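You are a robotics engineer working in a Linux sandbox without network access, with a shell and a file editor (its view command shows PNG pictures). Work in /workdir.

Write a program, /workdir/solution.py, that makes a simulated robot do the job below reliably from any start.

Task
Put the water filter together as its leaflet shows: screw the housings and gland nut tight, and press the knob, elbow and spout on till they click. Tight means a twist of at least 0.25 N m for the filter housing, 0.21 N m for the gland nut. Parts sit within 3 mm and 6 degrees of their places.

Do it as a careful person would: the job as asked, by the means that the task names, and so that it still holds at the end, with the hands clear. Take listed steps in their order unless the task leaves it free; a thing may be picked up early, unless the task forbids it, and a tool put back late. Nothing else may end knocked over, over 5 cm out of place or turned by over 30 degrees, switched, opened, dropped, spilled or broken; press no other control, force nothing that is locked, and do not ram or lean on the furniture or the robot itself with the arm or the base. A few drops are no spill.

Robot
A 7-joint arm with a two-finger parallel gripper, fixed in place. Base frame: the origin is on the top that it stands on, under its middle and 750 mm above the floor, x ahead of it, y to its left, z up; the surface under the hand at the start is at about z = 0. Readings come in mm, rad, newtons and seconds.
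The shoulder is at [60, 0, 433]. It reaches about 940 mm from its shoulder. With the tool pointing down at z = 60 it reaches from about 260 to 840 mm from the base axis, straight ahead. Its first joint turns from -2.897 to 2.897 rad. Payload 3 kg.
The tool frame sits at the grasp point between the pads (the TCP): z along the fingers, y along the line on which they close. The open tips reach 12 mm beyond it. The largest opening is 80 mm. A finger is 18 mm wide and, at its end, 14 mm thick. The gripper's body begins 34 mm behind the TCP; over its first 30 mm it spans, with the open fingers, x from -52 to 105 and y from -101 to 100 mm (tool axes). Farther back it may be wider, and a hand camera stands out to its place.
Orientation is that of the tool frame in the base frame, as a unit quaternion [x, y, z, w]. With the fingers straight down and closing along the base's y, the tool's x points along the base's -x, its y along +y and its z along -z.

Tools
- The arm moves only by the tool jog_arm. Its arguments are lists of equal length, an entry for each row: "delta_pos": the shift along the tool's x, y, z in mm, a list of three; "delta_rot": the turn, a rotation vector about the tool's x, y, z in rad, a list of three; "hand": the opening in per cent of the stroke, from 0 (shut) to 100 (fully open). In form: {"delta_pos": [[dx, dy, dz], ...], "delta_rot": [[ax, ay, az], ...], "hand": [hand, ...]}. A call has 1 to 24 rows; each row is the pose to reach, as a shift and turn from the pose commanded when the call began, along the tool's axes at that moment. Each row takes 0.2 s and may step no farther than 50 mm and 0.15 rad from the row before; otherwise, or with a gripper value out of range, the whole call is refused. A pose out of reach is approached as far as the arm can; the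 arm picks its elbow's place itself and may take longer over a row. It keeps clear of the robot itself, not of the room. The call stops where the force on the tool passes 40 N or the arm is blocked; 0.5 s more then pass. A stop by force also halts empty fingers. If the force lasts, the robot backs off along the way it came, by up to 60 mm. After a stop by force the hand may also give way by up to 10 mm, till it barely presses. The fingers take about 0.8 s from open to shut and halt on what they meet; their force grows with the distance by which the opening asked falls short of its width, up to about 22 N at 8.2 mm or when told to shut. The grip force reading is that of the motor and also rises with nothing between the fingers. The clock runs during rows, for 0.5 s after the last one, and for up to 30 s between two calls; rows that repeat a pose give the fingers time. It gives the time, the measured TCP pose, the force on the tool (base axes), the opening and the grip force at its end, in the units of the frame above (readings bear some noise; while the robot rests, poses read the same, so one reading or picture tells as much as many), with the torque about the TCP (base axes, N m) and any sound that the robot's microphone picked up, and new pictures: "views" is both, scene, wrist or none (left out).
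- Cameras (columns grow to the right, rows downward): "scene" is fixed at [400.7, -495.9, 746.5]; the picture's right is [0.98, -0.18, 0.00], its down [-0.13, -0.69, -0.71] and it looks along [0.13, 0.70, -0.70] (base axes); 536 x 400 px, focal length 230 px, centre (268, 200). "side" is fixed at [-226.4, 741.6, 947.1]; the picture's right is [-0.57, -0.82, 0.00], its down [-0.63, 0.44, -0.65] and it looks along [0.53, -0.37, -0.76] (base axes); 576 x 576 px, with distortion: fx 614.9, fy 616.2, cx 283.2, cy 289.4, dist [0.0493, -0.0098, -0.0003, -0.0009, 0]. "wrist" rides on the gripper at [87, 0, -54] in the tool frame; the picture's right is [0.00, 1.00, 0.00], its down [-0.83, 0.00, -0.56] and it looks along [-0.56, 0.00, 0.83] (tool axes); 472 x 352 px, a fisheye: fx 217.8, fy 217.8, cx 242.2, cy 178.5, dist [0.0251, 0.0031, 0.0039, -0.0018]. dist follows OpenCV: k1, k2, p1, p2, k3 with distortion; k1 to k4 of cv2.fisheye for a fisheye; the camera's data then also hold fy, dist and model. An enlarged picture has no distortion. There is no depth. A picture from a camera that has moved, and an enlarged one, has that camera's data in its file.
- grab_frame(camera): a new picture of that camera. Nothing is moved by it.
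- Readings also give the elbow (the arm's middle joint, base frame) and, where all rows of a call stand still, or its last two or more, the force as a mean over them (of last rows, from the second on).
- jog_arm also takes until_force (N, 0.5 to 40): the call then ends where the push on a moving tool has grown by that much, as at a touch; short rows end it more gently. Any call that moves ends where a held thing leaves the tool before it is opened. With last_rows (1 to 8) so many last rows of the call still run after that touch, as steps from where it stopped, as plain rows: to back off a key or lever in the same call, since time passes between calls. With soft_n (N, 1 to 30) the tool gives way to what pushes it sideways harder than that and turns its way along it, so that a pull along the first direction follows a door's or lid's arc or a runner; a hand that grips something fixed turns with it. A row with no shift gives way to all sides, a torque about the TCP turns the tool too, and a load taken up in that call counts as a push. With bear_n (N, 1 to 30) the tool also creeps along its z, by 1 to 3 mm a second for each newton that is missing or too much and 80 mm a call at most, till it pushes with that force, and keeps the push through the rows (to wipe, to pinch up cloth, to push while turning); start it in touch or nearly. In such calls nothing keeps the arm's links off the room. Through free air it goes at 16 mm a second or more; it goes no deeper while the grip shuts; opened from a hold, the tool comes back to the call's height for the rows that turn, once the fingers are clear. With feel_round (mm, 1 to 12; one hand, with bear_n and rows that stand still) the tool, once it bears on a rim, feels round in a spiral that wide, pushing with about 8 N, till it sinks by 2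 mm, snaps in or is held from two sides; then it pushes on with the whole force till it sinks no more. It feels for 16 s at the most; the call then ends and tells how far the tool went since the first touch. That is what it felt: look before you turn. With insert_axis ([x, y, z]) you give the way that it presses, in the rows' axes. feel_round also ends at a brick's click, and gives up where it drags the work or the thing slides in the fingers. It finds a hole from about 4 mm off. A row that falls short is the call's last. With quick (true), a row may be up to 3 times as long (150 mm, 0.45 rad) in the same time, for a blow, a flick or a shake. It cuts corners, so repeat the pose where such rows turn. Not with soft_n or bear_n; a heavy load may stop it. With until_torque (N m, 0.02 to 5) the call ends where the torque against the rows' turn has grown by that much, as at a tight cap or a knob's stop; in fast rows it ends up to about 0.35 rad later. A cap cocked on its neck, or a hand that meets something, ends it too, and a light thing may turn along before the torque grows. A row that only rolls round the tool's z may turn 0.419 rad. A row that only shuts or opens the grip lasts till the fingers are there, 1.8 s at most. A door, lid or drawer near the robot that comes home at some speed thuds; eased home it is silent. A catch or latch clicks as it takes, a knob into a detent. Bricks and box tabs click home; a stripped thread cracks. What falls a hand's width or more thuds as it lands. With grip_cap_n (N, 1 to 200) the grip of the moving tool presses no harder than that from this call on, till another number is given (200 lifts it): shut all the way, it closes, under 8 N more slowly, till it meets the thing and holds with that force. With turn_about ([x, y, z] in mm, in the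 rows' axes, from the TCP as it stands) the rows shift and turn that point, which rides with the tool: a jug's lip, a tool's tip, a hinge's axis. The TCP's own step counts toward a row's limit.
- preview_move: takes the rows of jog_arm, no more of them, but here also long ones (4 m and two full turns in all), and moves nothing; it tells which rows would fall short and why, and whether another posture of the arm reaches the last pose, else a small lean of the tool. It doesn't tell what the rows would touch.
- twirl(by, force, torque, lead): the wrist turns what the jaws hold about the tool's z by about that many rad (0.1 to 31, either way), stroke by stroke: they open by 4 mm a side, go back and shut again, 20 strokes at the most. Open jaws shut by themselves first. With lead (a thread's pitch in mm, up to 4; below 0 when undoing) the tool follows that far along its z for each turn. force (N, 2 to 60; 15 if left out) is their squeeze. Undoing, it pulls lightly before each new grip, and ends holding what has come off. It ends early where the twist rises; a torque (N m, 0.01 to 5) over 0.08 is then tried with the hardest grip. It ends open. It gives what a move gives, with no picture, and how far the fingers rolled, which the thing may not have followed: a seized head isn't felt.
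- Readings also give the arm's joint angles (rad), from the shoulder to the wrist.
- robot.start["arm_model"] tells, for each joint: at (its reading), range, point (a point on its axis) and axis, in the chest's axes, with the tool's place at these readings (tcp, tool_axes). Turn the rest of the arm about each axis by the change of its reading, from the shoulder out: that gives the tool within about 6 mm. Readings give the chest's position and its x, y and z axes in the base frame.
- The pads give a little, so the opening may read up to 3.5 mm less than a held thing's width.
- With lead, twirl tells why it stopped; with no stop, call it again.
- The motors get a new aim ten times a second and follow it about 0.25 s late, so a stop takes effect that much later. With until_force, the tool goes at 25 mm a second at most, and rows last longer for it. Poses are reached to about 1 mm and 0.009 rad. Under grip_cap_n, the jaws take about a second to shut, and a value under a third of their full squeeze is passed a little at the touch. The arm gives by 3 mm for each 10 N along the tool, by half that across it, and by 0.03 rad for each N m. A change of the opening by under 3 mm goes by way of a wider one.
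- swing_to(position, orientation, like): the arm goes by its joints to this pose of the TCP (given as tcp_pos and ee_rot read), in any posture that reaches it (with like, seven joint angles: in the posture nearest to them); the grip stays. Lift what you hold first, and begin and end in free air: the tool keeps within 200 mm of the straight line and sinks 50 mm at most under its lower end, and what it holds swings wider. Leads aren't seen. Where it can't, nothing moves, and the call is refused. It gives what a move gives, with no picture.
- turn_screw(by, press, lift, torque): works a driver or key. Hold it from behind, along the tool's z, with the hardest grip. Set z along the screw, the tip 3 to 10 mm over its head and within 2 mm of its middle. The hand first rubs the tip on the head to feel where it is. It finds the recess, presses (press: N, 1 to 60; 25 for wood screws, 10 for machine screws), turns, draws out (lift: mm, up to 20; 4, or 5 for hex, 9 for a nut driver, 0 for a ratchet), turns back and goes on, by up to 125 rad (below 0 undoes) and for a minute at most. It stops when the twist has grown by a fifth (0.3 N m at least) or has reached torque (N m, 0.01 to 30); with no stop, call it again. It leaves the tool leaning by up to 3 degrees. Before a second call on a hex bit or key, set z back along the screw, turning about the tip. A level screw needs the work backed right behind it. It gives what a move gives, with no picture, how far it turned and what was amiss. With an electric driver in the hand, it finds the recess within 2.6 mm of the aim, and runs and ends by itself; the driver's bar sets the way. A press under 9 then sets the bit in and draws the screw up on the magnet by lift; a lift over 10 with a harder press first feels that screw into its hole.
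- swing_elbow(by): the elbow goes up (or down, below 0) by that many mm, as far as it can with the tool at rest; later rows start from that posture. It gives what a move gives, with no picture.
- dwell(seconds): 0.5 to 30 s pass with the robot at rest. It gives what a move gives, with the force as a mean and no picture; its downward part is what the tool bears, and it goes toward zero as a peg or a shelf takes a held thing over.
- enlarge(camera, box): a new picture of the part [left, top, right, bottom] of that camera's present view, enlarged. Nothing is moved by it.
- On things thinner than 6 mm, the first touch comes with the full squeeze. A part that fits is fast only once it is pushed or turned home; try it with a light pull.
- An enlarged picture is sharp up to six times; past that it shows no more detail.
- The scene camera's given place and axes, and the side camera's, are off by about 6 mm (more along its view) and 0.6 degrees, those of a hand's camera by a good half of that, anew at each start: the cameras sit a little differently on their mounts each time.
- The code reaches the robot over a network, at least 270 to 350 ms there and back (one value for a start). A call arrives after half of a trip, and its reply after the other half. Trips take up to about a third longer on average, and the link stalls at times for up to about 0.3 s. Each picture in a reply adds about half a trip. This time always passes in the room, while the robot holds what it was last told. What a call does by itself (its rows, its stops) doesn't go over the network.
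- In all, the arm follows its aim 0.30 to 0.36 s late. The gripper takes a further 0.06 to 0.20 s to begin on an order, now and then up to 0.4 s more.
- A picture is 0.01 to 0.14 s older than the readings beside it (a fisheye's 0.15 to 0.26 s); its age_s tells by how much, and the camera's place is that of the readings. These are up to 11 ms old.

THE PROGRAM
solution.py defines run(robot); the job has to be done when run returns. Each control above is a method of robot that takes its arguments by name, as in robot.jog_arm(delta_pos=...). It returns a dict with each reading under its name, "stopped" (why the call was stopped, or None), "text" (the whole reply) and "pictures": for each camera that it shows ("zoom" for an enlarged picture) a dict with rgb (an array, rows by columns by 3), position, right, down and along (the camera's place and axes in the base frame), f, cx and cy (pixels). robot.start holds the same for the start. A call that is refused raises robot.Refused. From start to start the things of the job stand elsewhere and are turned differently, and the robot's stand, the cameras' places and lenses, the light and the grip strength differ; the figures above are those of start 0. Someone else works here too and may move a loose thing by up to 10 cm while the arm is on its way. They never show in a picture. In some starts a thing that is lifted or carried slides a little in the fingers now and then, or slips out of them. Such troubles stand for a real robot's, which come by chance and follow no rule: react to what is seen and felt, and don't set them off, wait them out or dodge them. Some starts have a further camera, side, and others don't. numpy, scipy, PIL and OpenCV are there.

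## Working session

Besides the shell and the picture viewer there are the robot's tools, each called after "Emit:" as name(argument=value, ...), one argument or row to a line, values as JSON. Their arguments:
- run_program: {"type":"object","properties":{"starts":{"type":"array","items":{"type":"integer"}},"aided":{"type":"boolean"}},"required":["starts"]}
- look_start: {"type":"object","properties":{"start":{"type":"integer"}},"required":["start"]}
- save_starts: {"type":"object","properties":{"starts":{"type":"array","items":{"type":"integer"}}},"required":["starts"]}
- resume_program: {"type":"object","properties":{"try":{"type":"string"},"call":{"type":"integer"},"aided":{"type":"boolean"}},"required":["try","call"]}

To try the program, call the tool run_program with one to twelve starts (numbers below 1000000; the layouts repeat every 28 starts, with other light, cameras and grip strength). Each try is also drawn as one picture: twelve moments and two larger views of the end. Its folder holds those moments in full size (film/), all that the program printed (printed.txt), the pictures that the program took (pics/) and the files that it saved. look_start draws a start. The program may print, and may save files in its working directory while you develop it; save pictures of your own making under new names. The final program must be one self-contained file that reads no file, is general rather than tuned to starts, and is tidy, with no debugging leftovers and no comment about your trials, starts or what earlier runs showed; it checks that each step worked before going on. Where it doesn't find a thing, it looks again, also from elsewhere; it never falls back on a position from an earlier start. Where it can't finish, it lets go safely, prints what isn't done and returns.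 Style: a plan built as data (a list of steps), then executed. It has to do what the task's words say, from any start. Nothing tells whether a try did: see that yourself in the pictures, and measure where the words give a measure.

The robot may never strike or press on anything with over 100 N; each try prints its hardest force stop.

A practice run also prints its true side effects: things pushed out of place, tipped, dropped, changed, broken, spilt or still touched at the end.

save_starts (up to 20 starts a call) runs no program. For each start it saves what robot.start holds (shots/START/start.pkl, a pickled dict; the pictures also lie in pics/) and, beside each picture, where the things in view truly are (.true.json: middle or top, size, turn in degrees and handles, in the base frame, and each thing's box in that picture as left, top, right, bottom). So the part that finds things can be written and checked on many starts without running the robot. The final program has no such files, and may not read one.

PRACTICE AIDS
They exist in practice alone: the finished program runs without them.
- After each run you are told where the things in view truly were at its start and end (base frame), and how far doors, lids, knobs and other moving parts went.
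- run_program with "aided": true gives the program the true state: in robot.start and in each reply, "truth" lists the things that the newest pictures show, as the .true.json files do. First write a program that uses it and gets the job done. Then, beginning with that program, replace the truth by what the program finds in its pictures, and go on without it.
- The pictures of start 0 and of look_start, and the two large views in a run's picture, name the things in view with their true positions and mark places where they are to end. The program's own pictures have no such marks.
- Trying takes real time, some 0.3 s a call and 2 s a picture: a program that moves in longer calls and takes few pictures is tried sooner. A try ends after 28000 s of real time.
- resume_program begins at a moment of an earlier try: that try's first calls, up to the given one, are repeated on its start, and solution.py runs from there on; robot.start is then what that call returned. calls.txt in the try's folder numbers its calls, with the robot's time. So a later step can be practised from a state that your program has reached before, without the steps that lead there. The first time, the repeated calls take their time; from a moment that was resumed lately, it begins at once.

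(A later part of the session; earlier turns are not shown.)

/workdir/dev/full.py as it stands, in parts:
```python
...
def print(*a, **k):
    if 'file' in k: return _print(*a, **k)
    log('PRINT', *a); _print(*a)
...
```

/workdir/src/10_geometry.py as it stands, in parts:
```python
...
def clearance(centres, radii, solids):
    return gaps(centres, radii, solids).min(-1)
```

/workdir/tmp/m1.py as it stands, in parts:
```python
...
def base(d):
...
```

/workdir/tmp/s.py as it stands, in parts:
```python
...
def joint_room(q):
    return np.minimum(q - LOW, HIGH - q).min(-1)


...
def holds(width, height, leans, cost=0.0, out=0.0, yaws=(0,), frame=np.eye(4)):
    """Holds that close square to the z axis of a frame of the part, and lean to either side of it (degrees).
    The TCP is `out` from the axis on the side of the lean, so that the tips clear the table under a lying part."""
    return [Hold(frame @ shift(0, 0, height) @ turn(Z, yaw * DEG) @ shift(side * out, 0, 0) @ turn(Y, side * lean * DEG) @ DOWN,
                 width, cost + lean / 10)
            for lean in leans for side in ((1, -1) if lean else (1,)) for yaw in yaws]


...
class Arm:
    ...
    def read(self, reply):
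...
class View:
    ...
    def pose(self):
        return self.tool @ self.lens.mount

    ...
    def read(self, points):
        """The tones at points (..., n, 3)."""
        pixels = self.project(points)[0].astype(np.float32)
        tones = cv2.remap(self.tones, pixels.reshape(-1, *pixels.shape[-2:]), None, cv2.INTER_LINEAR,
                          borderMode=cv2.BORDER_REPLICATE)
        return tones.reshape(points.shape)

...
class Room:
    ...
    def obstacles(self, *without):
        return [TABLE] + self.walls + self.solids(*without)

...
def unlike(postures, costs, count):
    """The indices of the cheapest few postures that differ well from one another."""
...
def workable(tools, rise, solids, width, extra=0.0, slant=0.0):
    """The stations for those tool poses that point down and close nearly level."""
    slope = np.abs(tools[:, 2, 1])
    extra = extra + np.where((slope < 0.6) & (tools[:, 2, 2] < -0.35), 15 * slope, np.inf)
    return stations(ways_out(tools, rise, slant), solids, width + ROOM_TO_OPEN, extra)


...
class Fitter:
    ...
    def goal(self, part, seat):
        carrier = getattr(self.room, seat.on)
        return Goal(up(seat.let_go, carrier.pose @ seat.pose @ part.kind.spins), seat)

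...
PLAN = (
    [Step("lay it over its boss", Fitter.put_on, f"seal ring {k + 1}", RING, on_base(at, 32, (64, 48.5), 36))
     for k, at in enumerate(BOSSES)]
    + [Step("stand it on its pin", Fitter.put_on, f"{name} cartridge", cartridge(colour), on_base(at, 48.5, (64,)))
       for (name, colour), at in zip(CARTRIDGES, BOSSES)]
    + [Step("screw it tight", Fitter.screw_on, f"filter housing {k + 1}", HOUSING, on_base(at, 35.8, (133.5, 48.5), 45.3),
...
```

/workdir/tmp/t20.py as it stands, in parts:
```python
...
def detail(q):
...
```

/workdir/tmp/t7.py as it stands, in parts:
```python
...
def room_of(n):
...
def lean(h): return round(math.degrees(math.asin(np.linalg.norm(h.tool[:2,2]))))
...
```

```bash
cd /workdir
(python3 tmp/t7.py 0 2 4 6 8 10 12 14 16 18 20 22 24 26 > tmp/fa.txt 2>&1 &  python3 tmp/t7.py 1 3 5 7 9 11 13 15 17 19 21 23 25 27 > tmp/fb.txt 2>&1; wait); cat tmp/fa.txt tmp/fb.txt | sort -n | sed 's/rin [0-9/]* rin [0-9/]* rin/rin/' | cut -c1-230
```

```text
0: rin 8 whi 5 bla 13/15 ora 7 hou 5 [3.0/0 2] hou 6 [3.0/0 3] hou 9/15 [1.6/0 5] spi 11 nut 22/42 [0.45/36 10] kno 19/30 elb 52/45w33> 12/25w16 spo 11/15  25s
1: rin 7 whi 8 bla 8 ora 6 hou 10/15 [1.6/0 5] hou 8/15 [1.6/0 5] hou 9 [3.0/0 3] spi 7 nut 11/12 [1.0/20 5] kno 9/16 elb 112/76w15> 110/76w15> 110/76w15> 110/76w15> spo 5  22s
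2: rin 9 whi 9 bla 9 ora 8 hou 14/15 [1.6/0 5] hou 13/15 [1.6/0 7] hou 12/15 [1.6/0 6] spi 10 nut 11 [1.0/36 6] kno 10 elb 55/90w33> 33/65w33 spo 10/15  21s
3: rin 24/30 whi 5 bla 5 ora 6 hou 4 [3.0/0 1] hou 5 [3.0/0 2] hou 7 [3.0/0 3] spi 9 nut 11/12 [1.0/12 8] kno 11 elb 53/90w40> 27/65w33 spo 11  19s
4: rin 8 whi 7 bla 9 ora 8 hou 11/15 [0.8/0 5] hou 11/15 [1.6/0 5] hou 15/15 [1.6/0 6] spi 11 nut 17/30 [0.25/36 8] kno 12/16 elb 114/86w15> 62/90w40> 39/65w33> 13/25w16 spo 13  39s
5: rin 8 whi 10 bla 8 ora 10 hou 14/15 [0.8/0 5] hou 11/15 [1.6/0 5] hou 14/15 [1.6/0 6] spi 12 nut 16/30 [0.25/36 8] kno 14/16 elb 35/65w33 spo 14/15  15s
6: rin 8 whi 8 bla 7 ora 8 hou 10 [0.8/0 5] hou 10/15 [1.6/0 5] hou 11/15 [1.6/0 6] spi 12 nut 19/42 [0.25/36 8] kno 14/16 elb 29/65w33 spo 13/15  13s
7: rin 8 whi 8 bla 9 ora 10 hou 11/15 [1.6/0 5] hou 13/15 [1.6/0 7] hou 12/15 [1.6/0 6] spi 10 nut 12 [1.0/36 6] kno 15 elb 56/65w33> 32/65w33 spo 10/15  22s
8: rin 10 whi 7 bla 9 ora 9 hou 8/15 [1.6/0 6] hou 14/15 [3.0/0 7] hou 17/15 [0.8/0 6] spi 14/16 nut 16 [0.45/36 10] kno 12/16 elb 75/90w40> 43/35w33> 13/25w16 spo 10/30  32s
9: rin 9 whi 8 bla 9 ora 9 hou 12/15 [1.6/0 5] hou 23/15> 23/15> 23/15> 13/15 [0.8/0 6] hou 26> 24> 24> 24> [0.8/0 8] spi 12 nut 13 [0.45/36 9] kno 13/16 elb 72/90w33> 46/55w33> 12/35w16 spo 12  104s
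10: rin 9 whi 8 bla 9 ora 9 hou 8/15 [1.6/0 5] hou 14/15 [1.6/0 7] hou 15/15 [1.6/0 6] spi 10 nut 18/20 [1.0/36 6] kno 9 elb 83/90w40> 43/45w33> 15/25w16 spo 11  33s
11: rin 9 whi 10 bla 8 ora 8 hou 9/15 [1.6/0 6] hou 10/15 [3.0/0 7] hou 19/15 [0.8/0 6] spi 11/16 nut 18/12 [0.7/36 10] kno 11 elb 29/65w33 spo 11/15  13s
12: rin 11 whi 4 bla 5 ora 7 hou 7/15 [3.0/0 1] hou 6 [3.0/0 2] hou 6 [3.0/0 3] spi 11/16 nut 12 [0.45/36 9] kno 12/16 elb 54/90w33> 27/65w33 spo 11  24s
13: rin 8 whi 9 bla 8 ora 8 hou 9/15 [1.6/0 5] hou 11/15 [1.6/0 7] hou 12/15 [1.6/0 6] spi 12/16 nut 12/12 [1.0/36 6] kno 14 elb 60/65w33> 29/65w33 spo 10/15  22s
14: rin 8 whi 9 bla 12 ora 9 hou 9/15 [1.6/0 5] hou 13/15 [0.8/0 6] hou 25> 24> 24> 24> [0.8/0 8] spi 12 nut 17 [0.45/36 9] kno 11/16 elb 74/90w40> 45/55w33> 12/35w16 spo 14  74s
15: rin 9 whi 8 bla 8 ora 9 hou 8/15 [1.6/0 5] hou 13/15 [1.6/0 7] hou 12/15 [1.6/0 6] spi 13 nut 12/12 [1.0/36 7] kno 14/30 elb 39/65w33 spo 10/15  15s
16: rin 15/30 whi 5 bla 5 ora 6 hou 4 [3.0/0 1] hou 5 [3.0/0 3] hou 10/15 [3.0/0 4] spi 8 nut 11 [1.0/20 6] kno 23/45 elb 39/65w33 spo 9/15  11s
17: rin 10 whi 7 bla 10 ora 10 hou 8/15 [1.6/0 5] hou 22> 12/15 [0.8/0 6] hou 25> 24> 24> 24> [0.8/0 8] spi 12 nut 12 [0.45/36 9] kno 11 elb 73/90w40> 47/45w33> 12/35w16 spo 12  81s
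18: rin 8 whi 9 bla 6 ora 8 hou 10 [0.8/0 5] hou 10/15 [1.6/0 5] hou 13/15 [1.6/0 6] spi 13 nut 17/30 [0.25/36 8] kno 11 elb 54/90w33> 26/65w33 spo 13/15  20s
19: rin 9 whi 8 bla 11 ora 10 hou 12/15 [1.6/0 5] hou 23> 19/15 [0.8/0 6] hou 26> 25> 25> 25> [0.8/0 8] spi 14/16 nut 15 [0.45/36 9] kno 12/16 elb 67/45w33> 29/25w16> 14/25w16 spo 13  74s
20: rin 8 whi 8 bla 9 ora 8 hou 12/15 [1.6/0 5] hou 12/15 [1.6/0 7] hou 15/15 [1.6/0 6] spi 12/30 nut 11/12 [1.0/36 7] kno 9 elb 31/65w33 spo 10/15  11s
21: rin 8 whi 8 bla 9 ora 8 hou 15/15 [1.6/0 5] hou 18/15 [1.6/0 7] hou 12/15 [1.6/0 6] spi 11 nut 12/12 [1.0/36 6] kno 11/16 elb 111/84w10> 71/90w33> 43/45w33> 15/35w16 spo 11  43s
22: rin 8 whi 8 bla 8 ora 8 hou 10/15 [0.8/0 5] hou 10/15 [1.6/0 5] hou 12/15 [1.6/0 6] spi 11 nut 17 [0.25/36 8] kno 12 elb 101/90w15> 29/65w33 spo 13/15  32s
23: rin 9 whi 8 bla 9 ora 8 hou 13/15 [1.6/0 5] hou 11/15 [1.6/0 7] hou 12/15 [1.6/0 6] spi 10 nut 14/12 [1.0/36 6] kno 16/30 elb 55/90w40> 31/65w33 spo 10/15  19s
24: rin 8 whi 9 bla 10 ora 12 hou 16/15 [0.8/0 6] hou 28> 25> 25> 24> [0.8/0 8] hou 13/15 [1.6/0 6] spi 47/90> 19/60 nut 10 [1.0/28 5] kno 10 elb 104/90w10> 45/55w33> 15/25w16 spo 9/15  94s
25: rin 8 whi 8 bla 8 ora 8 hou 9 [0.8/0 5] hou 10/15 [1.6/0 5] hou 16/15 [1.6/0 6] spi 14/30 nut 22/42 [0.25/36 8] kno 11 elb 103/90w15> 27/65w33 spo 13/15  27s
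26: rin 8 whi 8 bla 8 ora 22/30 hou 12/15 [1.6/0 5] hou 12/15 [1.6/0 7] hou 12/15 [1.6/0 6] spi 11 nut 12 [1.0/36 6] kno 9 elb 100/90w10> 32/65w33 spo 10/15  29s
27: rin 9 whi 8 bla 8 ora 8 hou 8/15 [1.6/0 5] hou 11/15 [1.6/0 7] hou 15/15 [1.6/0 6] spi 10 nut 12/12 [1.0/36 6] kno 12/30 elb 31/65w33 spo 10/15  13s
```

```bash
cd /workdir && cat tmp/t20.py | head -40; grep -h "meet the robot" runs/0[23]*/out.txt | sed 's/.* > t/t/' | cut -c1-330
```

```text
import sys,re,glob; sys.path[:0]=['/workdir/tmp']
from s import *
np.set_printoptions(precision=2,suppress=True,linewidth=200)
def detail(q):
    fr=link_frames(q[None]); links=fr[:,ARM_LINK-1]
    c=(np.einsum("nkij,kj->nki", links[..., :3, :3], ARM_BALLS[:, 1:4]) + links[..., :3, 3])[0]; r=ARM_BALLS[:,4]
    hb=hand_balls(54); hc=apply(fr[0,7],hb[:,:3])
    out={}
    for L in (3,4,5,6,7):
        cc,rr=(hc,hb[:,3]) if L==7 else (c[ARM_LINK==L],r[ARM_LINK==L])
        for k,s in enumerate(STAND): out[f'L{L}-S{k}']=(s.distance(cc)-rr).min()
        for M in (1,2,3,4):
            if L-M>=3: out[f'L{L}-L{M}']=(np.linalg.norm(cc[:,None]-c[ARM_LINK==M],axis=-1)-rr[:,None]-r[ARM_LINK==M]).min()
    return out
bad=[];good=[]
for f in glob.glob('/workdir/runs/03[0-9]_*/out.txt')+glob.glob('/workdir/runs/029_*/out.txt'):
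    for l in open(f):
        m=re.search(r' q ([-0-9.,]+)',l)
        if m and l.startswith('  #'):
            q=np.array([float(x) for x in m.group(1).split(',')])
            (bad if 'out of reach' in l else good).append((f.split('/')[-2],l.split()[0],q,re.search(r'\(row.*?\)',l).group(0) if 'out of reach' in l else ''))
for f,n,q,t in bad:
    d=detail(q); print(f,n,q,' '.join(f'{k}:{v:.0f}' for k,v in sorted(d.items(),key=lambda kv:kv[1])[:4]),t[8:45])
Q=np.unique(np.array([g[2] for g in good]).round(2),axis=0); print(len(Q))
own=np.concatenate([arm_gaps(x,[],hand_balls(54))[1] for x in np.array_split(Q,50)]); Q=Q[np.argsort(own)[:1500]]
D=[detail(q) for q in Q]
print({k:round(min(d[k] for d in D)) for k in D[0] if min(d[k] for d in D)<45})
t334 p 84.7,-147.2,109.5 F 0.3,0.2,-0.3 M 0.01,-0.03,-0.04 g 68.0  ["out of reach, approached as far as the arm can: row 3 (row 3: the arm would meet the robot's body; short by 4.0 mm and 0.017 rad)"]
t559 p 220.7,111.9,144.7 F -0.7,-0.3,-0.3 M 0,0.02,0 g 67.3 q -0.08,0.36,0.24,2.74,-2.67,-0.26,-2.75  ["out of reach, approached as far as the arm can: row 8 (row 8: the arm would meet the robot's body; short by 5.0 mm and 0.0 rad)"]
t589 p 220.6,111.8,143.8 F 0.1,-0.1,0.1 M 0.01,0.02,0 g 67.3 q -0.02,0.35,0.16,2.76,-2.57,-0.26,-2.88  ["out of reach, approached as far as the arm can: row 9 (row 9: the arm would meet the robot's body; short by 8.0 mm and 0.0 rad)"]
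t619 p 219.8,111.8,145.2 F 0.7,1.1,0.3 M 0,-0.01,-0.03 g 67.3 q -0.08,0.35,0.23,2.75,-2.64,-0.25,-2.8  ["out of reach, approached as far as the arm can: row 8 (row 8: the arm would meet the robot's body; short by 4.0 mm and 0.0 rad)"]
t648 p 219.7,112,145.3 F -0.4,0.2,0.6 M 0.01,0,-0.01 g 67.3 q -0.04,0.34,0.18,2.76,-2.58,-0.25,-2.87  ["out of reach, approached as far as the arm can: row 8 (row 8: the arm would meet the robot's body; short by 4.0 mm and 0.0 rad)"]
t677 p 219.5,112.4,146.5 F -0.2,0.3,-0.4 M -0.01,0.01,0.01 g 67.3 q -0.01,0.34,0.14,2.77,-2.53,-0.26,-2.93  ["out of reach, approached as far as the arm can: row 7 (row 7: the arm would meet the robot's body; short by 3.0 mm and 0.0 rad)"]
t708 p 220.2,111.8,145.4 F -1.1,0.9,-0.3 M 0,0.05,-0.01 g 67.3 q -0.05,0.35,0.2,2.75,-2.62,-0.26,-2.82  ["out of reach, approached as far as the arm can: row 8 (row 8: the arm would meet the robot's body; short by 4.0 mm and 0.0 rad)"]
t742 p 219.8,111.6,144.8 F -0.5,0.7,-0.9 M 0.02,-0.01,0 g 68.0 q -0.02,0.34,0.16,2.76,-2.57,-0.26,-2.87  ["out of reach, approached as far as the arm can: row 8 (row 8: the arm would meet the robot's body; short by 4.0 mm and 0.0 rad)"]
t772 p 219.7,111.5,146.4 F 0,0,-0.3 M -0.02,0.01,-0.04 g 68.0 q 0,0.34,0.13,2.77,-2.53,-0.26,-2.93  ["out of reach, approached as far as the arm can: row 8 (row 8: the arm would meet the robot's body; short by 4.0 mm and 0.0 rad)"]
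t801 p 219.4,111.8,146.4 F 0.1,-0.5,-0.5 M -0.02,0,0 g 68.0 q -0.04,0.34,0.18,2.76,-2.58,-0.26,-2.87  ["out of reach, approached as far as the arm can: row 7 (row 7: the arm would meet the robot's body; short by 3.0 mm and 0.0 rad)"]
t829 p 219.8,111.6,147 F 1,-0.3,-0.2 M 0.02,0,0 g 68.0 q -0,0.34,0.14,2.76,-2.56,-0.27,-2.89  ["out of reach, approached as far as the arm can: row 7 (row 7: the arm would meet the robot's body; short by 3.0 mm and 0.0 rad)"]
t859 p 219.5,111.8,145.5 F -0.6,-0.2,0.5 M 0.04,-0.02,-0.01 g 68.0 q -0.05,0.35,0.19,2.76,-2.59,-0.26,-2.85  ["out of reach, approached as far as the arm can: row 8 (row 8: the arm would meet the robot's body; short by 4.0 mm and 0.0 rad)"]
t887 p 218.9,112.2,146.9 F 0.2,-0.1,0.2 M 0,0,0 g 68.0 q -0.07,0.35,0.24,2.75,-2.67,-0.26,-2.75  ["out of reach, approached as far as the arm can: row 7 (row 7: the arm would meet the robot's body; short by 3.0 mm and 0.0 rad)"]
t914 p 190.9,140,164.9 F 0.5,-0.4,-1.2 M -0.02,-0.01,-0.02 g 68.1 q 0.01,0.29,0.34,2.77,-2.71,-0.3,-2.46  ["out of reach, approached as far as the arm can: row 17 (row 17: the arm would meet the robot's body; short by 5.0 mm and 0.035 rad)"]
t926 p 219.4,112.9,145.7 F 0,0.2,-0.4 M -0.02,0.01,0 g 68.1 q -0.04,0.35,0.2,2.76,-2.61,-0.26,-2.83  ["out of reach, approached as far as the arm can: row 8 (row 8: the arm would meet the robot's body; short by 7.0 mm and 0.0 rad)"]
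t956 p 219.6,111.5,145.5 F 0.5,0,-0.1 M -0.03,0.01,0 g 68.1 q -0.08,0.35,0.23,2.75,-2.65,-0.25,-2.78  ["out of reach, approached as far as the arm can: row 8 (row 8: the arm would meet the robot's body; short by 4.0 mm and 0.0 rad)"]
t986 p 219.9,112.1,145.6 F 0,0.2,-0.2 M 0.03,0.02,-0.02 g 68.1 q -0.03,0.34,0.18,2.76,-2.59,-0.26,-2.85  ["out of reach, approached as far as the arm can: row 8 (row 8: the arm would meet the robot's body; short by 7.0 mm and 0.0 rad)"]
t1016 p 219.5,111.7,146.5 F 0.4,0.2,-0.1 M 0.02,-0.01,0.01 g 68.1 q -0.04,0.34,0.17,2.76,-2.58,-0.26,-2.87  ["out of reach, approached as far as the arm can: row 8 (row 8: the arm would meet the robot's body; short by 5.0 mm and 0.0 rad)"]
t1045 p 219.7,111.4,146.5 F 0.5,0.1,0.8 M 0.02,-0.06,0.01 g 68.1 q -0.02,0.34,0.16,2.76,-2.57,-0.26,-2.88  ["out of reach, approached as far as the arm can: row 8 (row 8: the arm would meet the robot's body; short by 5.0 mm and 0.0 rad)"]
t1075 p 219.7,112.3,146.7 F -0.1,0.4,0 M 0.06,-0.01,0 g 68.1 q -0,0.34,0.14,2.76,-2.56,-0.26,-2.89  ["out of reach, approached as far as the arm can: row 8 (row 8: the arm would meet the robot's body; short by 5.0 mm and 0.0 rad)"]
t926 p 212.6,127.7,146.2 F -0.1,0.3,0 M 0,0.01,0.02 g 67.2 q -0.02,0.34,0.24,2.76,-2.59,-0.24,-2.78  ["out of reach, approached as far as the arm can: row 8 (row 8: the arm would meet the robot's body; short by 5.0 mm and 0.0 rad)"]
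t959 p 211.9,127,150 F 0.6,0,-0.3 M 0.01,0,0 g 67.2 q 0.02,0.32,0.18,2.78,-2.53,-0.26,-2.85  ["out of reach, approached as far as the arm can: row 7 (row 7: the arm would meet the robot's body; short by 5.0 mm and 0.0 rad)"]
t991 p 211.5,126.8,149.9 F 0.2,-0.4,0.4 M -0.03,0.04,0.02 g 67.2 q 0.01,0.32,0.2,2.78,-2.54,-0.26,-2.84  ["out of reach, approached as far as the arm can: row 7 (row 7: the arm would meet the robot's body; short by 6.0 mm and 0.0 rad)"]
t1024 p 212,127,147.6 F -0.4,-0.3,-1.6 M -0.04,0.02,-0.01 g 67.2 q 0,0.33,0.2,2.77,-2.54,-0.25,-2.84  ["out of reach, approached as far as the arm can: row 8 (row 8: the arm would meet the robot's body; short by 6.0 mm and 0.0 rad)"]
t1058 p 212.2,128,146.3 F -0.1,-1,0.2 M 0.01,0.02,-0.04 g 67.2 q 0.03,0.34,0.18,2.78,-2.51,-0.25,-2.87  ["out of reach, approached as far as the arm can: row 8 (row 8: the arm would meet the robot's body; short by 4.0 mm and 0.0 rad)"]
t1092 p 212,128.6,147.8 F -0.7,-0.2,-0.1 M 0.01,0.02,0.02 g 67.2 q 0,0.34,0.22,2.76,-2.58,-0.25,-2.78  ["out of reach, approached as far as the arm can: row 8 (row 8: the arm would meet the robot's body; short by 6.0 mm and 0.0 rad)"]
t1128 p 212.7,128,145.2 F 0.3,0.5,0.3 M -0.05,-0.02,0.01 g 67.3 q 0,0.35,0.21,2.76,-2.56,-0.24,-2.82  ["out of reach, approached as far as the arm can: row 9 (row 9: the arm would meet the robot's body; short by 8.0 mm and 0.0 rad)"]
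t1159 p 211.7,127.3,149.1 F 0.1,-0.4,-0.1 M 0.02,0.02,0.03 g 67.3 q -0.03,0.33,0.26,2.76,-2.61,-0.24,-2.75  ["out of reach, approached as far as the arm can: row 7 (row 7: the arm would meet the robot's body; short by 6.0 mm and 0.0 rad)"]
t1192 p 211.2,127.8,148.3 F 0.6,0.2,0.6 M 0.01,-0.01,0.01 g 67.3 q 0,0.33,0.2,2.78,-2.53,-0.25,-2.86  ["out of reach, approached as far as the arm can: row 8 (row 8: the arm would meet the robot's body; short by 6.0 mm and 0.0 rad)"]
t1226 p 212.1,127.8,148.6 F -0.2,0.2,-0.1 M 0.01,0,0.02 g 67.3 q 0.03,0.33,0.18,2.78,-2.52,-0.26,-2.87  ["out of reach, approached as far as the arm can: row 8 (row 8: the arm would meet the robot's body; short by 7.0 mm and 0.0 rad)"]
t1257 p 212.4,127.9,148.3 F -0.4,-0.6,0 M -0.02,0.02,0.02 g 67.3 q 0.02,0.33,0.19,2.77,-2.54,-0.25,-2.84  ["out of reach, approached as far as the arm can: row 8 (row 8: the arm would meet the robot's body; short by 6.0 mm and 0.0 rad)"]
t1289 p 212.8,128.3,144.8 F 1.1,1.1,0 M 0.02,-0.01,-0.01 g 67.3 q 0.05,0.34,0.14,2.78,-2.48,-0.25,-2.91  ["out of reach, approached as far as the arm can: row 9 (row 9: the arm would meet the robot's body; short by 8.0 mm and 0.0 rad)"]
t1322 p 212.6,127.7,146.1 F 0.6,0.2,-1.1 M 0.02,0.01,0 g 67.5 q 0.01,0.34,0.2,2.77,-2.55,-0.24,-2.83  ["out of reach, approached as far as the arm can: row 7 (row 7: the arm would meet the robot's body; short by 3.0 mm and 0.0 rad)"]
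t1355 p 212.1,127.4,148.6 F 0.1,0,0 M -0.02,-0.01,0 g 67.5 q 0.01,0.33,0.2,2.78,-2.53,-0.25,-2.85  ["out of reach, approached as far as the arm can: row 7 (row 7: the arm would meet the robot's body; short by 4.0 mm and 0.0 rad)"]
t1388 p 212,126.4,148.5 F 0.5,-0.1,0.4 M -0.01,0,-0.02 g 67.5 q 0.01,0.33,0.19,2.78,-2.53,-0.25,-2.86  ["out of reach, approached as far as the arm can: row 8 (row 8: the arm would meet the robot's body; short by 7.0 mm and 0.0 rad)"]
t1423 p 212.6,127.3,146.9 F -0.2,-0.3,0 M 0.01,0.01,0 g 67.5 q -0,0.34,0.21,2.77,-2.56,-0.25,-2.82  ["out of reach, approached as far as the arm can: row 7 (row 7: the arm would meet the robot's body; short by 4.0 mm and 0.0 rad)"]
t1454 p 211.9,127.1,149 F -0.2,0.9,-0.1 M -0.02,0,0.01 g 67.5 q 0,0.33,0.2,2.78,-2.54,-0.25,-2.84  ["out of reach, approached as far as the arm can: row 7 (row 7: the arm would meet the robot's body; short by 5.0 mm and 0.0 rad)"]
t1488 p 212.8,127,147.2 F 0,-0.6,0.3 M 0.01,0.02,0.01 g 67.5 q 0.03,0.33,0.17,2.77,-2.51,-0.25,-2.88  ["out of reach, approached as far as the arm can: row 7 (row 7: the arm would meet the robot's body; short by 4.0 mm and 0.0 rad)"]
t1524 p 212.7,126.2,148.1 F 0.4,-0.2,0.6 M 0.02,0,-0.01 g 67.3 q -0,0.33,0.2,2.77,-2.54,-0.25,-2.85  ["out of reach, approached as far as the arm can: row 7 (row 7: the arm would meet the robot's body; short by 4.0 mm and 0.0 rad)"]
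t1558 p 212.1,127.7,148.9 F 0,-0.3,0.1 M 0.02,-0.01,-0.02 g 67.3 q -0,0.33,0.22,2.77,-2.57,-0.25,-2.8  ["out of reach, approached as far as the arm can: row 7 (row 7: the arm would meet the robot's body; short by 3.0 mm and 0.0 rad)"]
t1590 p 212.5,127.5,147.6 F 0,0.4,-0.6 M -0.01,0.01,0 g 67.3 q 0.02,0.33,0.18,2.77,-2.52,-0.25,-2.86  ["out of reach, approached as far as the arm can: row 7 (row 7: the arm would meet the robot's body; short by 3.0 mm and 0.0 rad)"]
t1624 p 212.6,127,146 F -0.2,0.2,0.3 M 0.01,-0.01,-0.01 g 67.3 q -0,0.34,0.2,2.77,-2.54,-0.24,-2.85  ["out of reach, approached as far as the arm can: row 8 (row 8: the arm would meet the robot's body; short by 7.0 mm and 0.0 rad)"]
t1659 p 212,127.9,145.7 F 0.1,0.4,-0.3 M 0,-0.02,0.02 g 67.3 q -0.02,0.35,0.25,2.76,-2.6,-0.24,-2.76  ["out of reach, approached as far as the arm can: row 8 (row 8: the arm would meet the robot's body; short by 4.0 mm and 0.0 rad)"]
t1690 p 212.8,127.9,145.3 F -0.4,0.3,-0.9 M 0.02,-0.01,-0.01 g 67.3 q 0,0.34,0.2,2.77,-2.53,-0.24,-2.85  ["out of reach, approached as far as the arm can: row 8 (row 8: the arm would meet the robot's body; short by 4.0 mm and 0.0 rad)"]
t585 p 282.7,77.7,258.4 F -0.2,0.1,0.2 M -0.01,-0.04,0.01 g 53.7 q 2.37,0.54,-2.04,2.82,-2.57,-0.48,-2.63  ["out of reach, approached as far as the arm can: row 15 (row 15: the arm would meet the robot's body; short by 18.0 mm and 0.017 rad)"]
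t587 p 273.8,77.6,260.2 F 0.2,1.4,-1 M 0.01,0,-0.01 g 53.7 q 2.55,0.46,-2.08,2.81,-2.83,-0.44,-2.28  ["out of reach, approached as far as the arm can: row 4 (row 4: the arm would meet the robot's body; short by 10.0 mm and 0.035 rad)"]
t970 p 300.9,-7.5,267.1 F 0.1,0.3,-0.6 M 0.02,-0.03,0 g 53.3 q 1.97,0.53,-2,2.77,-2.62,-0.53,-2.22  ["out of reach, approached as far as the arm can: row 13 (row 13: the arm would meet the robot's body; short by 10.0 mm and 0.017 rad)", 'stops so far: 2, the hardest at 40 N']
t971 p 300.8,-7.7,267.1 F 0.2,0.3,-1.5 M 0,0,0.01 g 53.3 q 1.97,0.53,-2,2.77,-2.62,-0.53,-2.22  ["out of reach, approached as far as the arm can: row 1 (row 1: the arm would meet the robot's body; short by 13.0 mm and 0.07 rad)", 'stops so far: 2, the hardest at 40 N']
t1066 p 288.8,-1.9,261.7 F 0.9,-0.6,-1.8 M 0.02,0.04,0.02 g 54.1 q 2.15,0.54,-2.17,2.86,-2.59,-0.45,-2.66  ["out of reach, approached as far as the arm can: row 19 (row 19: the arm would meet the robot's body; short by 20.0 mm and 0.07 rad)", 'stops so far: 2, the hardest at 40 N']
t1180 p 273.8,-8.9,257.7 F -0.5,0.2,-0.6 M -0.01,0.02,-0.01 g 54.0 q 2.1,0.48,-2.04,2.82,-2.78,-0.48,0.97  ["out of reach, approached as far as the arm can: row 3 (row 3: the arm would meet the robot's body; short by 8.0 mm and 0.017 rad)", 'stops so far: 2, the hardest at 40 N']
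t1182 p 275.5,-1.1,260.6 F 0.3,-0.1,-1.4 M 0.02,0.01,0.01 g 54.0 q 2.14,0.5,-2.05,2.82,-2.76,-0.49,0.95  ["out of reach, approached as far as the arm can: row 3 (row 3: the arm would meet the robot's body; short by 8.0 mm and 0.035 rad)", 'stops so far: 2, the hardest at 40 N']
t688 p 299.7,-33,261.2 F -0.5,0.7,-1.1 M 0,-0.01,0.01 g 54.1 q 1.87,0.56,-2.08,2.83,-2.47,-0.5,-2.57  ["out of reach, approached as far as the arm can: row 24 (row 24: the arm would meet the robot's body; short by 12.0 mm and 0.035 rad)"]
t690 p 299.9,-27.2,263.5 F -0.2,-0.2,-1.2 M 0,0.01,0.02 g 54.1 q 1.96,0.58,-2.11,2.85,-2.49,-0.47,-2.5  ["out of reach, approached as far as the arm can: row 3 (row 3: the arm would meet the robot's body; short by 16.0 mm and 0.087 rad)"]
t792 p 295.9,-19.2,260.3 F -0.1,0.5,-1.1 M 0,0.05,-0.03 g 54.2 q 1.94,0.48,-2.01,2.78,-2.66,-0.5,-2.17  ["out of reach, approached as far as the arm can: row 17 (row 17: the arm would meet the robot's body; short by 4.0 mm and 0.017 rad)"]
t794 p 301.4,-11.1,265 F -0.7,0.1,-1.2 M 0.02,0,0.01 g 54.2 q 2.03,0.54,-1.99,2.78,-2.71,-0.48,-2.22  ["out of reach, approached as far as the arm can: row 3 (row 3: the arm would meet the robot's body; short by 9.0 mm and 0.052 rad)"]
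t895 p 300.6,-13.7,264.2 F 0,0.7,-1.1 M 0,0.01,0 g 54.3 q 1.88,0.6,-1.96,2.78,-2.52,-0.56,-2.38  ["out of reach, approached as far as the arm can: row 22 (row 22: the arm would meet the robot's body; short by 5.0 mm and 0.017 rad)"]
t897 p 299.7,-31.3,269.3 F -0.1,0.3,-1.5 M -0.04,0.03,-0.01 g 54.3 q 2.01,0.54,-2.07,2.8,-2.71,-0.46,-2.22  ["out of reach, approached as far as the arm can: row 2 (row 2: the arm would meet the robot's body; short by 16.0 mm and 0.07 rad)"]
t992 p 300.9,-19.4,264.8 F -0.7,-0.1,-0.4 M -0.02,0.01,-0.01 g 53.5 q 1.9,0.56,-2.01,2.79,-2.56,-0.53,-2.32  ["out of reach, approached as far as the arm can: row 17 (row 17: the arm would meet the robot's body; short by 6.0 mm and 0.017 rad)"]
t993 p 300.9,-18.1,264.5 F -0.2,-0.4,-0.3 M 0,-0.03,0.02 g 53.5 q 1.95,0.54,-2.06,2.8,-2.56,-0.5,-2.35  ["out of reach, approached as far as the arm can: row 3 (row 3: the arm would meet the robot's body; short by 14.0 mm and 0.087 rad)"]
```

```bash
cd /workdir && cat > tmp/t22.py <<'E'
import sys; sys.path[:0]=['/workdir/tmp','/workdir/dev']
from t7 import *
exec(open('/workdir/tmp/t20.py').read().split('bad=[]')[0].split('linewidth=200)')[1])
for n,name in ((9,'housing 3'),(9,'housing 2'),(24,'housing 2')):
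    f,parts=room_of(n)
    for step,p in zip(PLAN,parts):
        if name in p.name: break
        p.pose=f.room.base.pose@step.seat.pose
    g=f.goal(p,step.seat); solids=f.room.obstacles(p); print(n,name,g.poses[0,:3,3],g.rise)
    for h in p.kind.holds[:9]:
        P=workable(g.poses@h.tool,g.rise,solids,h.width)
        if not P: continue
        E=np.array([s.joints[-1] for s in P])
        for k in unlike(E,[s.cost for s in P],3):
            s=P[k]; d=detail(s.joints[-1]); print('  lean',lean(h),len(P),f'{s.cost:.0f}',s.joints[-1],' '.join(f'{k}:{v:.0f}' for k,v in sorted(d.items(),key=lambda kv:kv[1])[:3]),f'room {joint_room(s.joints).min():.2f}')
E
python3 tmp/t22.py
```

```text
9 housing 3 [265.   -4.   45.3] 107.2
  lean 0 11 10 [ 2.13  0.26 -2.3   2.81 -2.76 -0.54  0.35] L6-L1:45 L7-L1:49 L7-S5:70 room 0.03
  lean 0 11 10 [-2.17  0.26  2.3   2.81  2.76 -0.54  1.35] L7-L2:25 L6-L2:45 L7-S5:70 room 0.03
  lean 0 11 10 [-2.18  0.26  2.31  2.81  2.76 -0.54 -3.54] L6-L2:46 L7-L2:49 L7-S5:67 room 0.03
  lean 15 1 8 [-0.01 -0.12 -0.41  2.82 -2.74 -0.54  0.96] L7-S5:38 L7-L1:42 L7-L2:62 room 0.04
  lean 30 48 5 [-0.73 -0.52  0.6   2.98  0.54  1.18  0.08] L7-L2:65 L3-S2:65 L5-L2:74 room 0.04
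  lean 30 48 5 [-1.28 -1.07  1.3   2.89  0.94  1.63 -0.45] L7-L2:39 L3-S2:76 L6-L2:79 room 0.14
  lean 30 48 5 [ 1.86  1.07 -1.84  2.89  0.94  1.63 -0.45] L7-L1:39 L3-S2:76 L6-L1:79 room 0.14
  lean 30 37 4 [ 0.11 -0.4  -0.15  2.95 -0.07  1.11 -3.1 ] L5-L2:79 L7-S5:126 L6-L1:128 room 0.07
  lean 30 37 5 [ 0.55 -0.54 -0.78  2.96 -0.25  1.12 -2.68] L5-L2:78 L6-L1:86 L5-L1:89 room 0.06
  lean 30 37 5 [-1.26 -0.96  1.13  2.98  1.02  1.55 -3.18] L6-L2:56 L3-S2:73 L5-L2:74 room 0.05
  lean 45 125 2 [-0.63 -0.24  0.36  2.84  0.37  1.29  0.15] L5-L2:94 L7-L2:95 L7-S5:113 room 0.19
  lean 45 125 3 [ 0.26 -0.2  -0.43  2.8   0.08  1.29  0.17] L5-L2:99 L7-L1:109 L7-S5:112 room 0.23
  lean 45 125 4 [ 1.5   1.33 -1.65  2.73  0.99  2.06 -0.59] L7-L1:55 L3-S5:95 L5-L2:110 room 0.31
  lean 45 97 2 [-0.65 -0.24  0.39  2.84  0.38  1.3  -3.  ] L5-L2:94 L7-S5:113 L7-S3:116 room 0.19
  lean 45 97 3 [ 0.3  -0.2  -0.46  2.8   0.07  1.29 -2.96] L5-L2:99 L7-S5:125 L7-S3:126 room 0.23
  lean 45 97 4 [-2.06  1.41  1.56  2.74 -0.79  1.71 -1.94] L5-L2:71 L3-S5:94 L7-L2:110 room 0.29
  lean 60 153 2 [-0.35 -0.    0.02  2.7   0.32  1.46  0.16] L5-L2:113 L7-S5:113 L7-S3:117 room 0.33
  lean 60 153 3 [-1.11 -0.13  0.57  2.85  0.63  1.42  0.2 ] L7-S5:78 L7-L2:87 L5-L2:94 room 0.19
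  lean 60 153 3 [ 0.54  0.05 -0.7   2.65  0.17  1.5   0.05] L5-L2:120 L7-L1:121 L7-S5:125 room 0.39
  lean 60 159 2 [-0.33 -0.    0.    2.7   0.32  1.46 -2.99] L5-L2:113 L7-S5:113 L7-S3:117 room 0.33
  lean 60 159 3 [-1.02 -0.13  0.48  2.85  0.62  1.41 -2.93] L7-S5:78 L5-L2:93 L7-S3:100 room 0.19
  lean 60 159 3 [ 0.42  0.04 -0.59  2.65  0.17  1.5  -3.08] L5-L2:120 L7-S5:125 L7-S3:128 room 0.37
9 housing 2 [265.   78.   45.3] 107.2
  lean 0 15 10 [ 2.42  0.23 -2.19  2.76 -2.78 -0.55  0.77] L7-L1:39 L6-L1:54 L7-S5:63 room 0.03
  lean 0 15 10 [-1.72  0.22  2.21  2.76  2.79 -0.54 -0.24] L7-L2:54 L6-L2:55 L7-S5:89 room 0.03
  lean 0 15 11 [-1.73  0.22  2.22  2.76  2.8  -0.54 -3.04] L7-S5:54 L6-L2:56 L7-L2:56 room 0.03
  lean 15 6 4 [-0.34 -0.13  0.25  2.84 -2.54 -0.54 -2.2 ] L7-L2:44 L7-S5:56 L6-L2:82 room 0.04
  lean 15 6 5 [ 0.35 -0.09 -0.38  2.78 -2.7  -0.54 -2.16] L7-S5:57 L7-L1:65 L7-L2:80 room 0.03
  lean 15 6 8 [ 2.45  0.54 -2.07  2.85 -2.6  -0.49  0.57] L6-L1:26 L7-L1:31 L7-S5:53 room 0.09
  lean 15 11 4 [-0.4  -0.18  0.29  2.88 -2.47 -0.52  1.03] L7-L2:32 L7-S5:53 L6-L2:69 room 0.06
  lean 15 11 4 [ 1.   -0.12 -0.19  2.83  2.57 -0.54 -0.95] L7-L1:43 L7-S5:56 L7-L2:86 room 0.04
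  lean 15 11 5 [ 0.62 -0.11 -0.63  2.78 -2.75 -0.53  1.04] L7-L1:48 L7-S5:51 L7-L2:79 room 0.04
  lean 30 51 4 [ 0.61 -0.36 -0.18  2.92 -0.2   1.1  -0.1 ] L5-L2:83 L7-L1:98 L7-S5:101 room 0.10
  lean 30 51 4 [-0.02 -0.41  0.22  2.96  0.38  1.09  0.25] L5-L2:77 L3-S2:97 L7-L2:99 room 0.07
  lean 30 51 6 [ 2.01  1.59 -1.77  2.94  1.33  2.15 -0.08] L3-S2:43 L7-L1:59 L6-L1:59 room 0.08
  lean 30 56 4 [ 0.26 -0.35  0.16  2.91 -0.01  1.1  -3.26] L5-L2:84 L3-S2:110 L7-S5:139 room 0.11
  lean 30 56 5 [-0.43 -0.51  0.64  2.97  0.64  1.17 -2.97] L3-S2:62 L5-L2:76 L6-L2:91 room 0.06
  lean 30 56 5 [ 0.91 -0.46 -0.74  2.92 -0.17  1.09 -2.71] L5-L2:83 L6-L1:99 L5-L1:105 room 0.10
  lean 45 109 2 [-0.17 -0.23  0.23  2.85  0.46  1.26  0.24] L5-L2:93 L7-S5:112 L7-L2:112 room 0.19
  lean 45 109 3 [ 0.73 -0.2  -0.59  2.79  0.16  1.27  0.26] L5-L2:102 L7-L1:122 L7-S5:126 room 0.25
  lean 45 109 4 [-1.86  1.29  1.55  2.81 -0.71  1.45  1.31] L5-L2:58 L7-L2:95 L3-S5:96 room 0.22
  lean 45 98 2 [-0.08 -0.22  0.14  2.85  0.44  1.25 -2.88] L5-L2:93 L7-S5:112 L7-S3:124 room 0.19
  lean 45 98 4 [ 0.82 -0.21 -0.69  2.79  0.13  1.26 -2.86] L5-L2:101 L7-S5:132 L7-S3:132 room 0.25
  lean 45 98 4 [-1.86  1.34  1.54  2.81 -0.74  1.48 -1.81] L5-L2:57 L3-S5:95 L7-L2:105 room 0.23
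  lean 60 154 2 [ 0.06 -0.01 -0.09  2.71  0.43  1.44  0.21] L5-L2:111 L7-S5:120 L7-S3:125 room 0.32
  lean 60 154 3 [-0.58 -0.01  0.56  2.71  0.44  1.44  0.2 ] L7-L2:110 L5-L2:111 L7-S5:120 room 0.32
  lean 60 154 3 [ 0.75  0.06 -0.62  2.63  0.28  1.5   0.11] L5-L2:122 L7-S5:132 L7-S3:134 room 0.41
  lean 60 160 2 [ 0.11 -0.01 -0.13  2.71  0.43  1.44 -2.93] L5-L2:111 L7-S5:120 L7-S3:125 room 0.32
  lean 60 160 3 [-0.61 -0.05  0.52  2.77  0.54  1.42 -2.92] L7-S5:104 L5-L2:105 L7-S3:121 room 0.27
  lean 60 160 4 [-1.77  1.36  1.41  2.69 -0.59  1.56 -1.86] L3-S5:95 L5-L2:99 L7-L2:117 room 0.34
24 housing 2 [265.  -22.   45.3] 107.2
  lean 0 18 10 [ 2.03  0.26 -2.29  2.8  -2.76 -0.54 -2.88] L7-L1:44 L6-L1:46 L7-S5:72 room 0.03
  lean 0 18 11 [-2.25  0.26  2.3   2.8   2.76 -0.54  1.08] L7-L2:44 L6-L2:46 L7-S5:91 room 0.03
  lean 0 18 11 [ 2.04  0.26 -2.29  2.8  -2.76 -0.54 -0.08] L6-L1:46 L7-L1:50 L7-S5:92 room 0.03
  lean 15 1 8 [-0.59 -0.13  0.03  2.84 -2.62 -0.55 -2.24] L7-S5:43 L7-L2:52 L7-L1:67 room 0.03
  lean 15 1 9 [-0.31 -0.12  0.59  2.8   2.78 -0.54 -0.97] L7-S5:44 L7-L2:56 L7-L1:65 room 0.03
  lean 30 53 5 [-0.84 -0.51  0.66  2.96  0.53  1.19  0.02] L7-L2:63 L3-S2:69 L5-L2:77 room 0.06
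  lean 30 53 5 [ 1.74  1.48 -1.71  2.83  1.05  1.91 -0.8 ] L7-L1:38 L7-S5:87 L3-S5:93 room 0.20
  lean 30 53 5 [-1.46 -1.34  1.37  2.87  1.07  1.86 -0.51] L7-L2:40 L6-L2:83 L5-L2:90 room 0.16
  lean 30 40 4 [ 0.16 -0.41 -0.33  2.95 -0.11  1.11 -3.  ] L5-L2:79 L6-L1:120 L7-L1:126 room 0.07
  lean 30 40 5 [-1.08 -0.65  0.99  2.93  0.64  1.29 -3.36] L3-S2:65 L6-L2:81 L5-L2:82 room 0.08
  lean 30 40 6 [-0.41 -0.44  0.44  2.96  0.08  1.1  -3.42] L5-L2:78 L3-S2:88 L6-L2:111 room 0.06
  lean 45 130 2 [-0.7  -0.22  0.38  2.83  0.33  1.3   0.12] L5-L2:96 L7-L2:97 L7-S5:114 room 0.20
  lean 45 130 3 [ 0.2  -0.21 -0.49  2.81  0.1   1.28  0.21] L5-L2:99 L7-L1:110 L7-S5:113 room 0.22
  lean 45 130 4 [-2.09  1.32  1.57  2.73 -0.76  1.69  1.11] L7-L2:64 L5-L2:77 L3-S5:96 room 0.30
  lean 45 103 2 [-0.63 -0.21  0.31  2.83  0.32  1.3  -3.01] L5-L2:96 L7-S5:117 L7-S3:119 room 0.20
  lean 45 103 3 [ 0.24 -0.19 -0.46  2.79  0.04  1.3  -3.  ] L5-L2:101 L7-S5:130 L7-S3:130 room 0.24
  lean 45 103 4 [-2.09  1.36  1.57  2.73 -0.78  1.72 -2.01] L5-L2:76 L3-S5:95 L7-L2:110 room 0.31
  lean 60 160 2 [-0.38  0.01  0.01  2.68  0.28  1.48  0.14] L5-L2:115 L7-S5:117 L7-S3:121 room 0.35
  lean 60 160 3 [ 0.26  0.01 -0.63  2.68  0.28  1.48  0.13] L5-L2:115 L7-S5:117 L7-S3:121 room 0.35
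  lean 60 160 3 [-2.07  1.21  1.44  2.65 -0.54  1.64  1.09] L7-L2:86 L3-S5:98 L5-L2:114 room 0.39
  lean 60 160 2 [-0.34  0.01 -0.04  2.68  0.28  1.48 -3.  ] L5-L2:115 L7-S5:117 L7-S3:121 room 0.35
  lean 60 160 3 [-1.07 -0.06  0.54  2.76  0.47  1.44 -2.96] L7-S5:103 L5-L2:105 L7-S3:111 room 0.27
  lean 60 160 3 [ 0.25 -0.02 -0.71  2.72  0.35  1.45 -2.96] L5-L2:110 L7-S5:112 L7-L1:115 room 0.32
```

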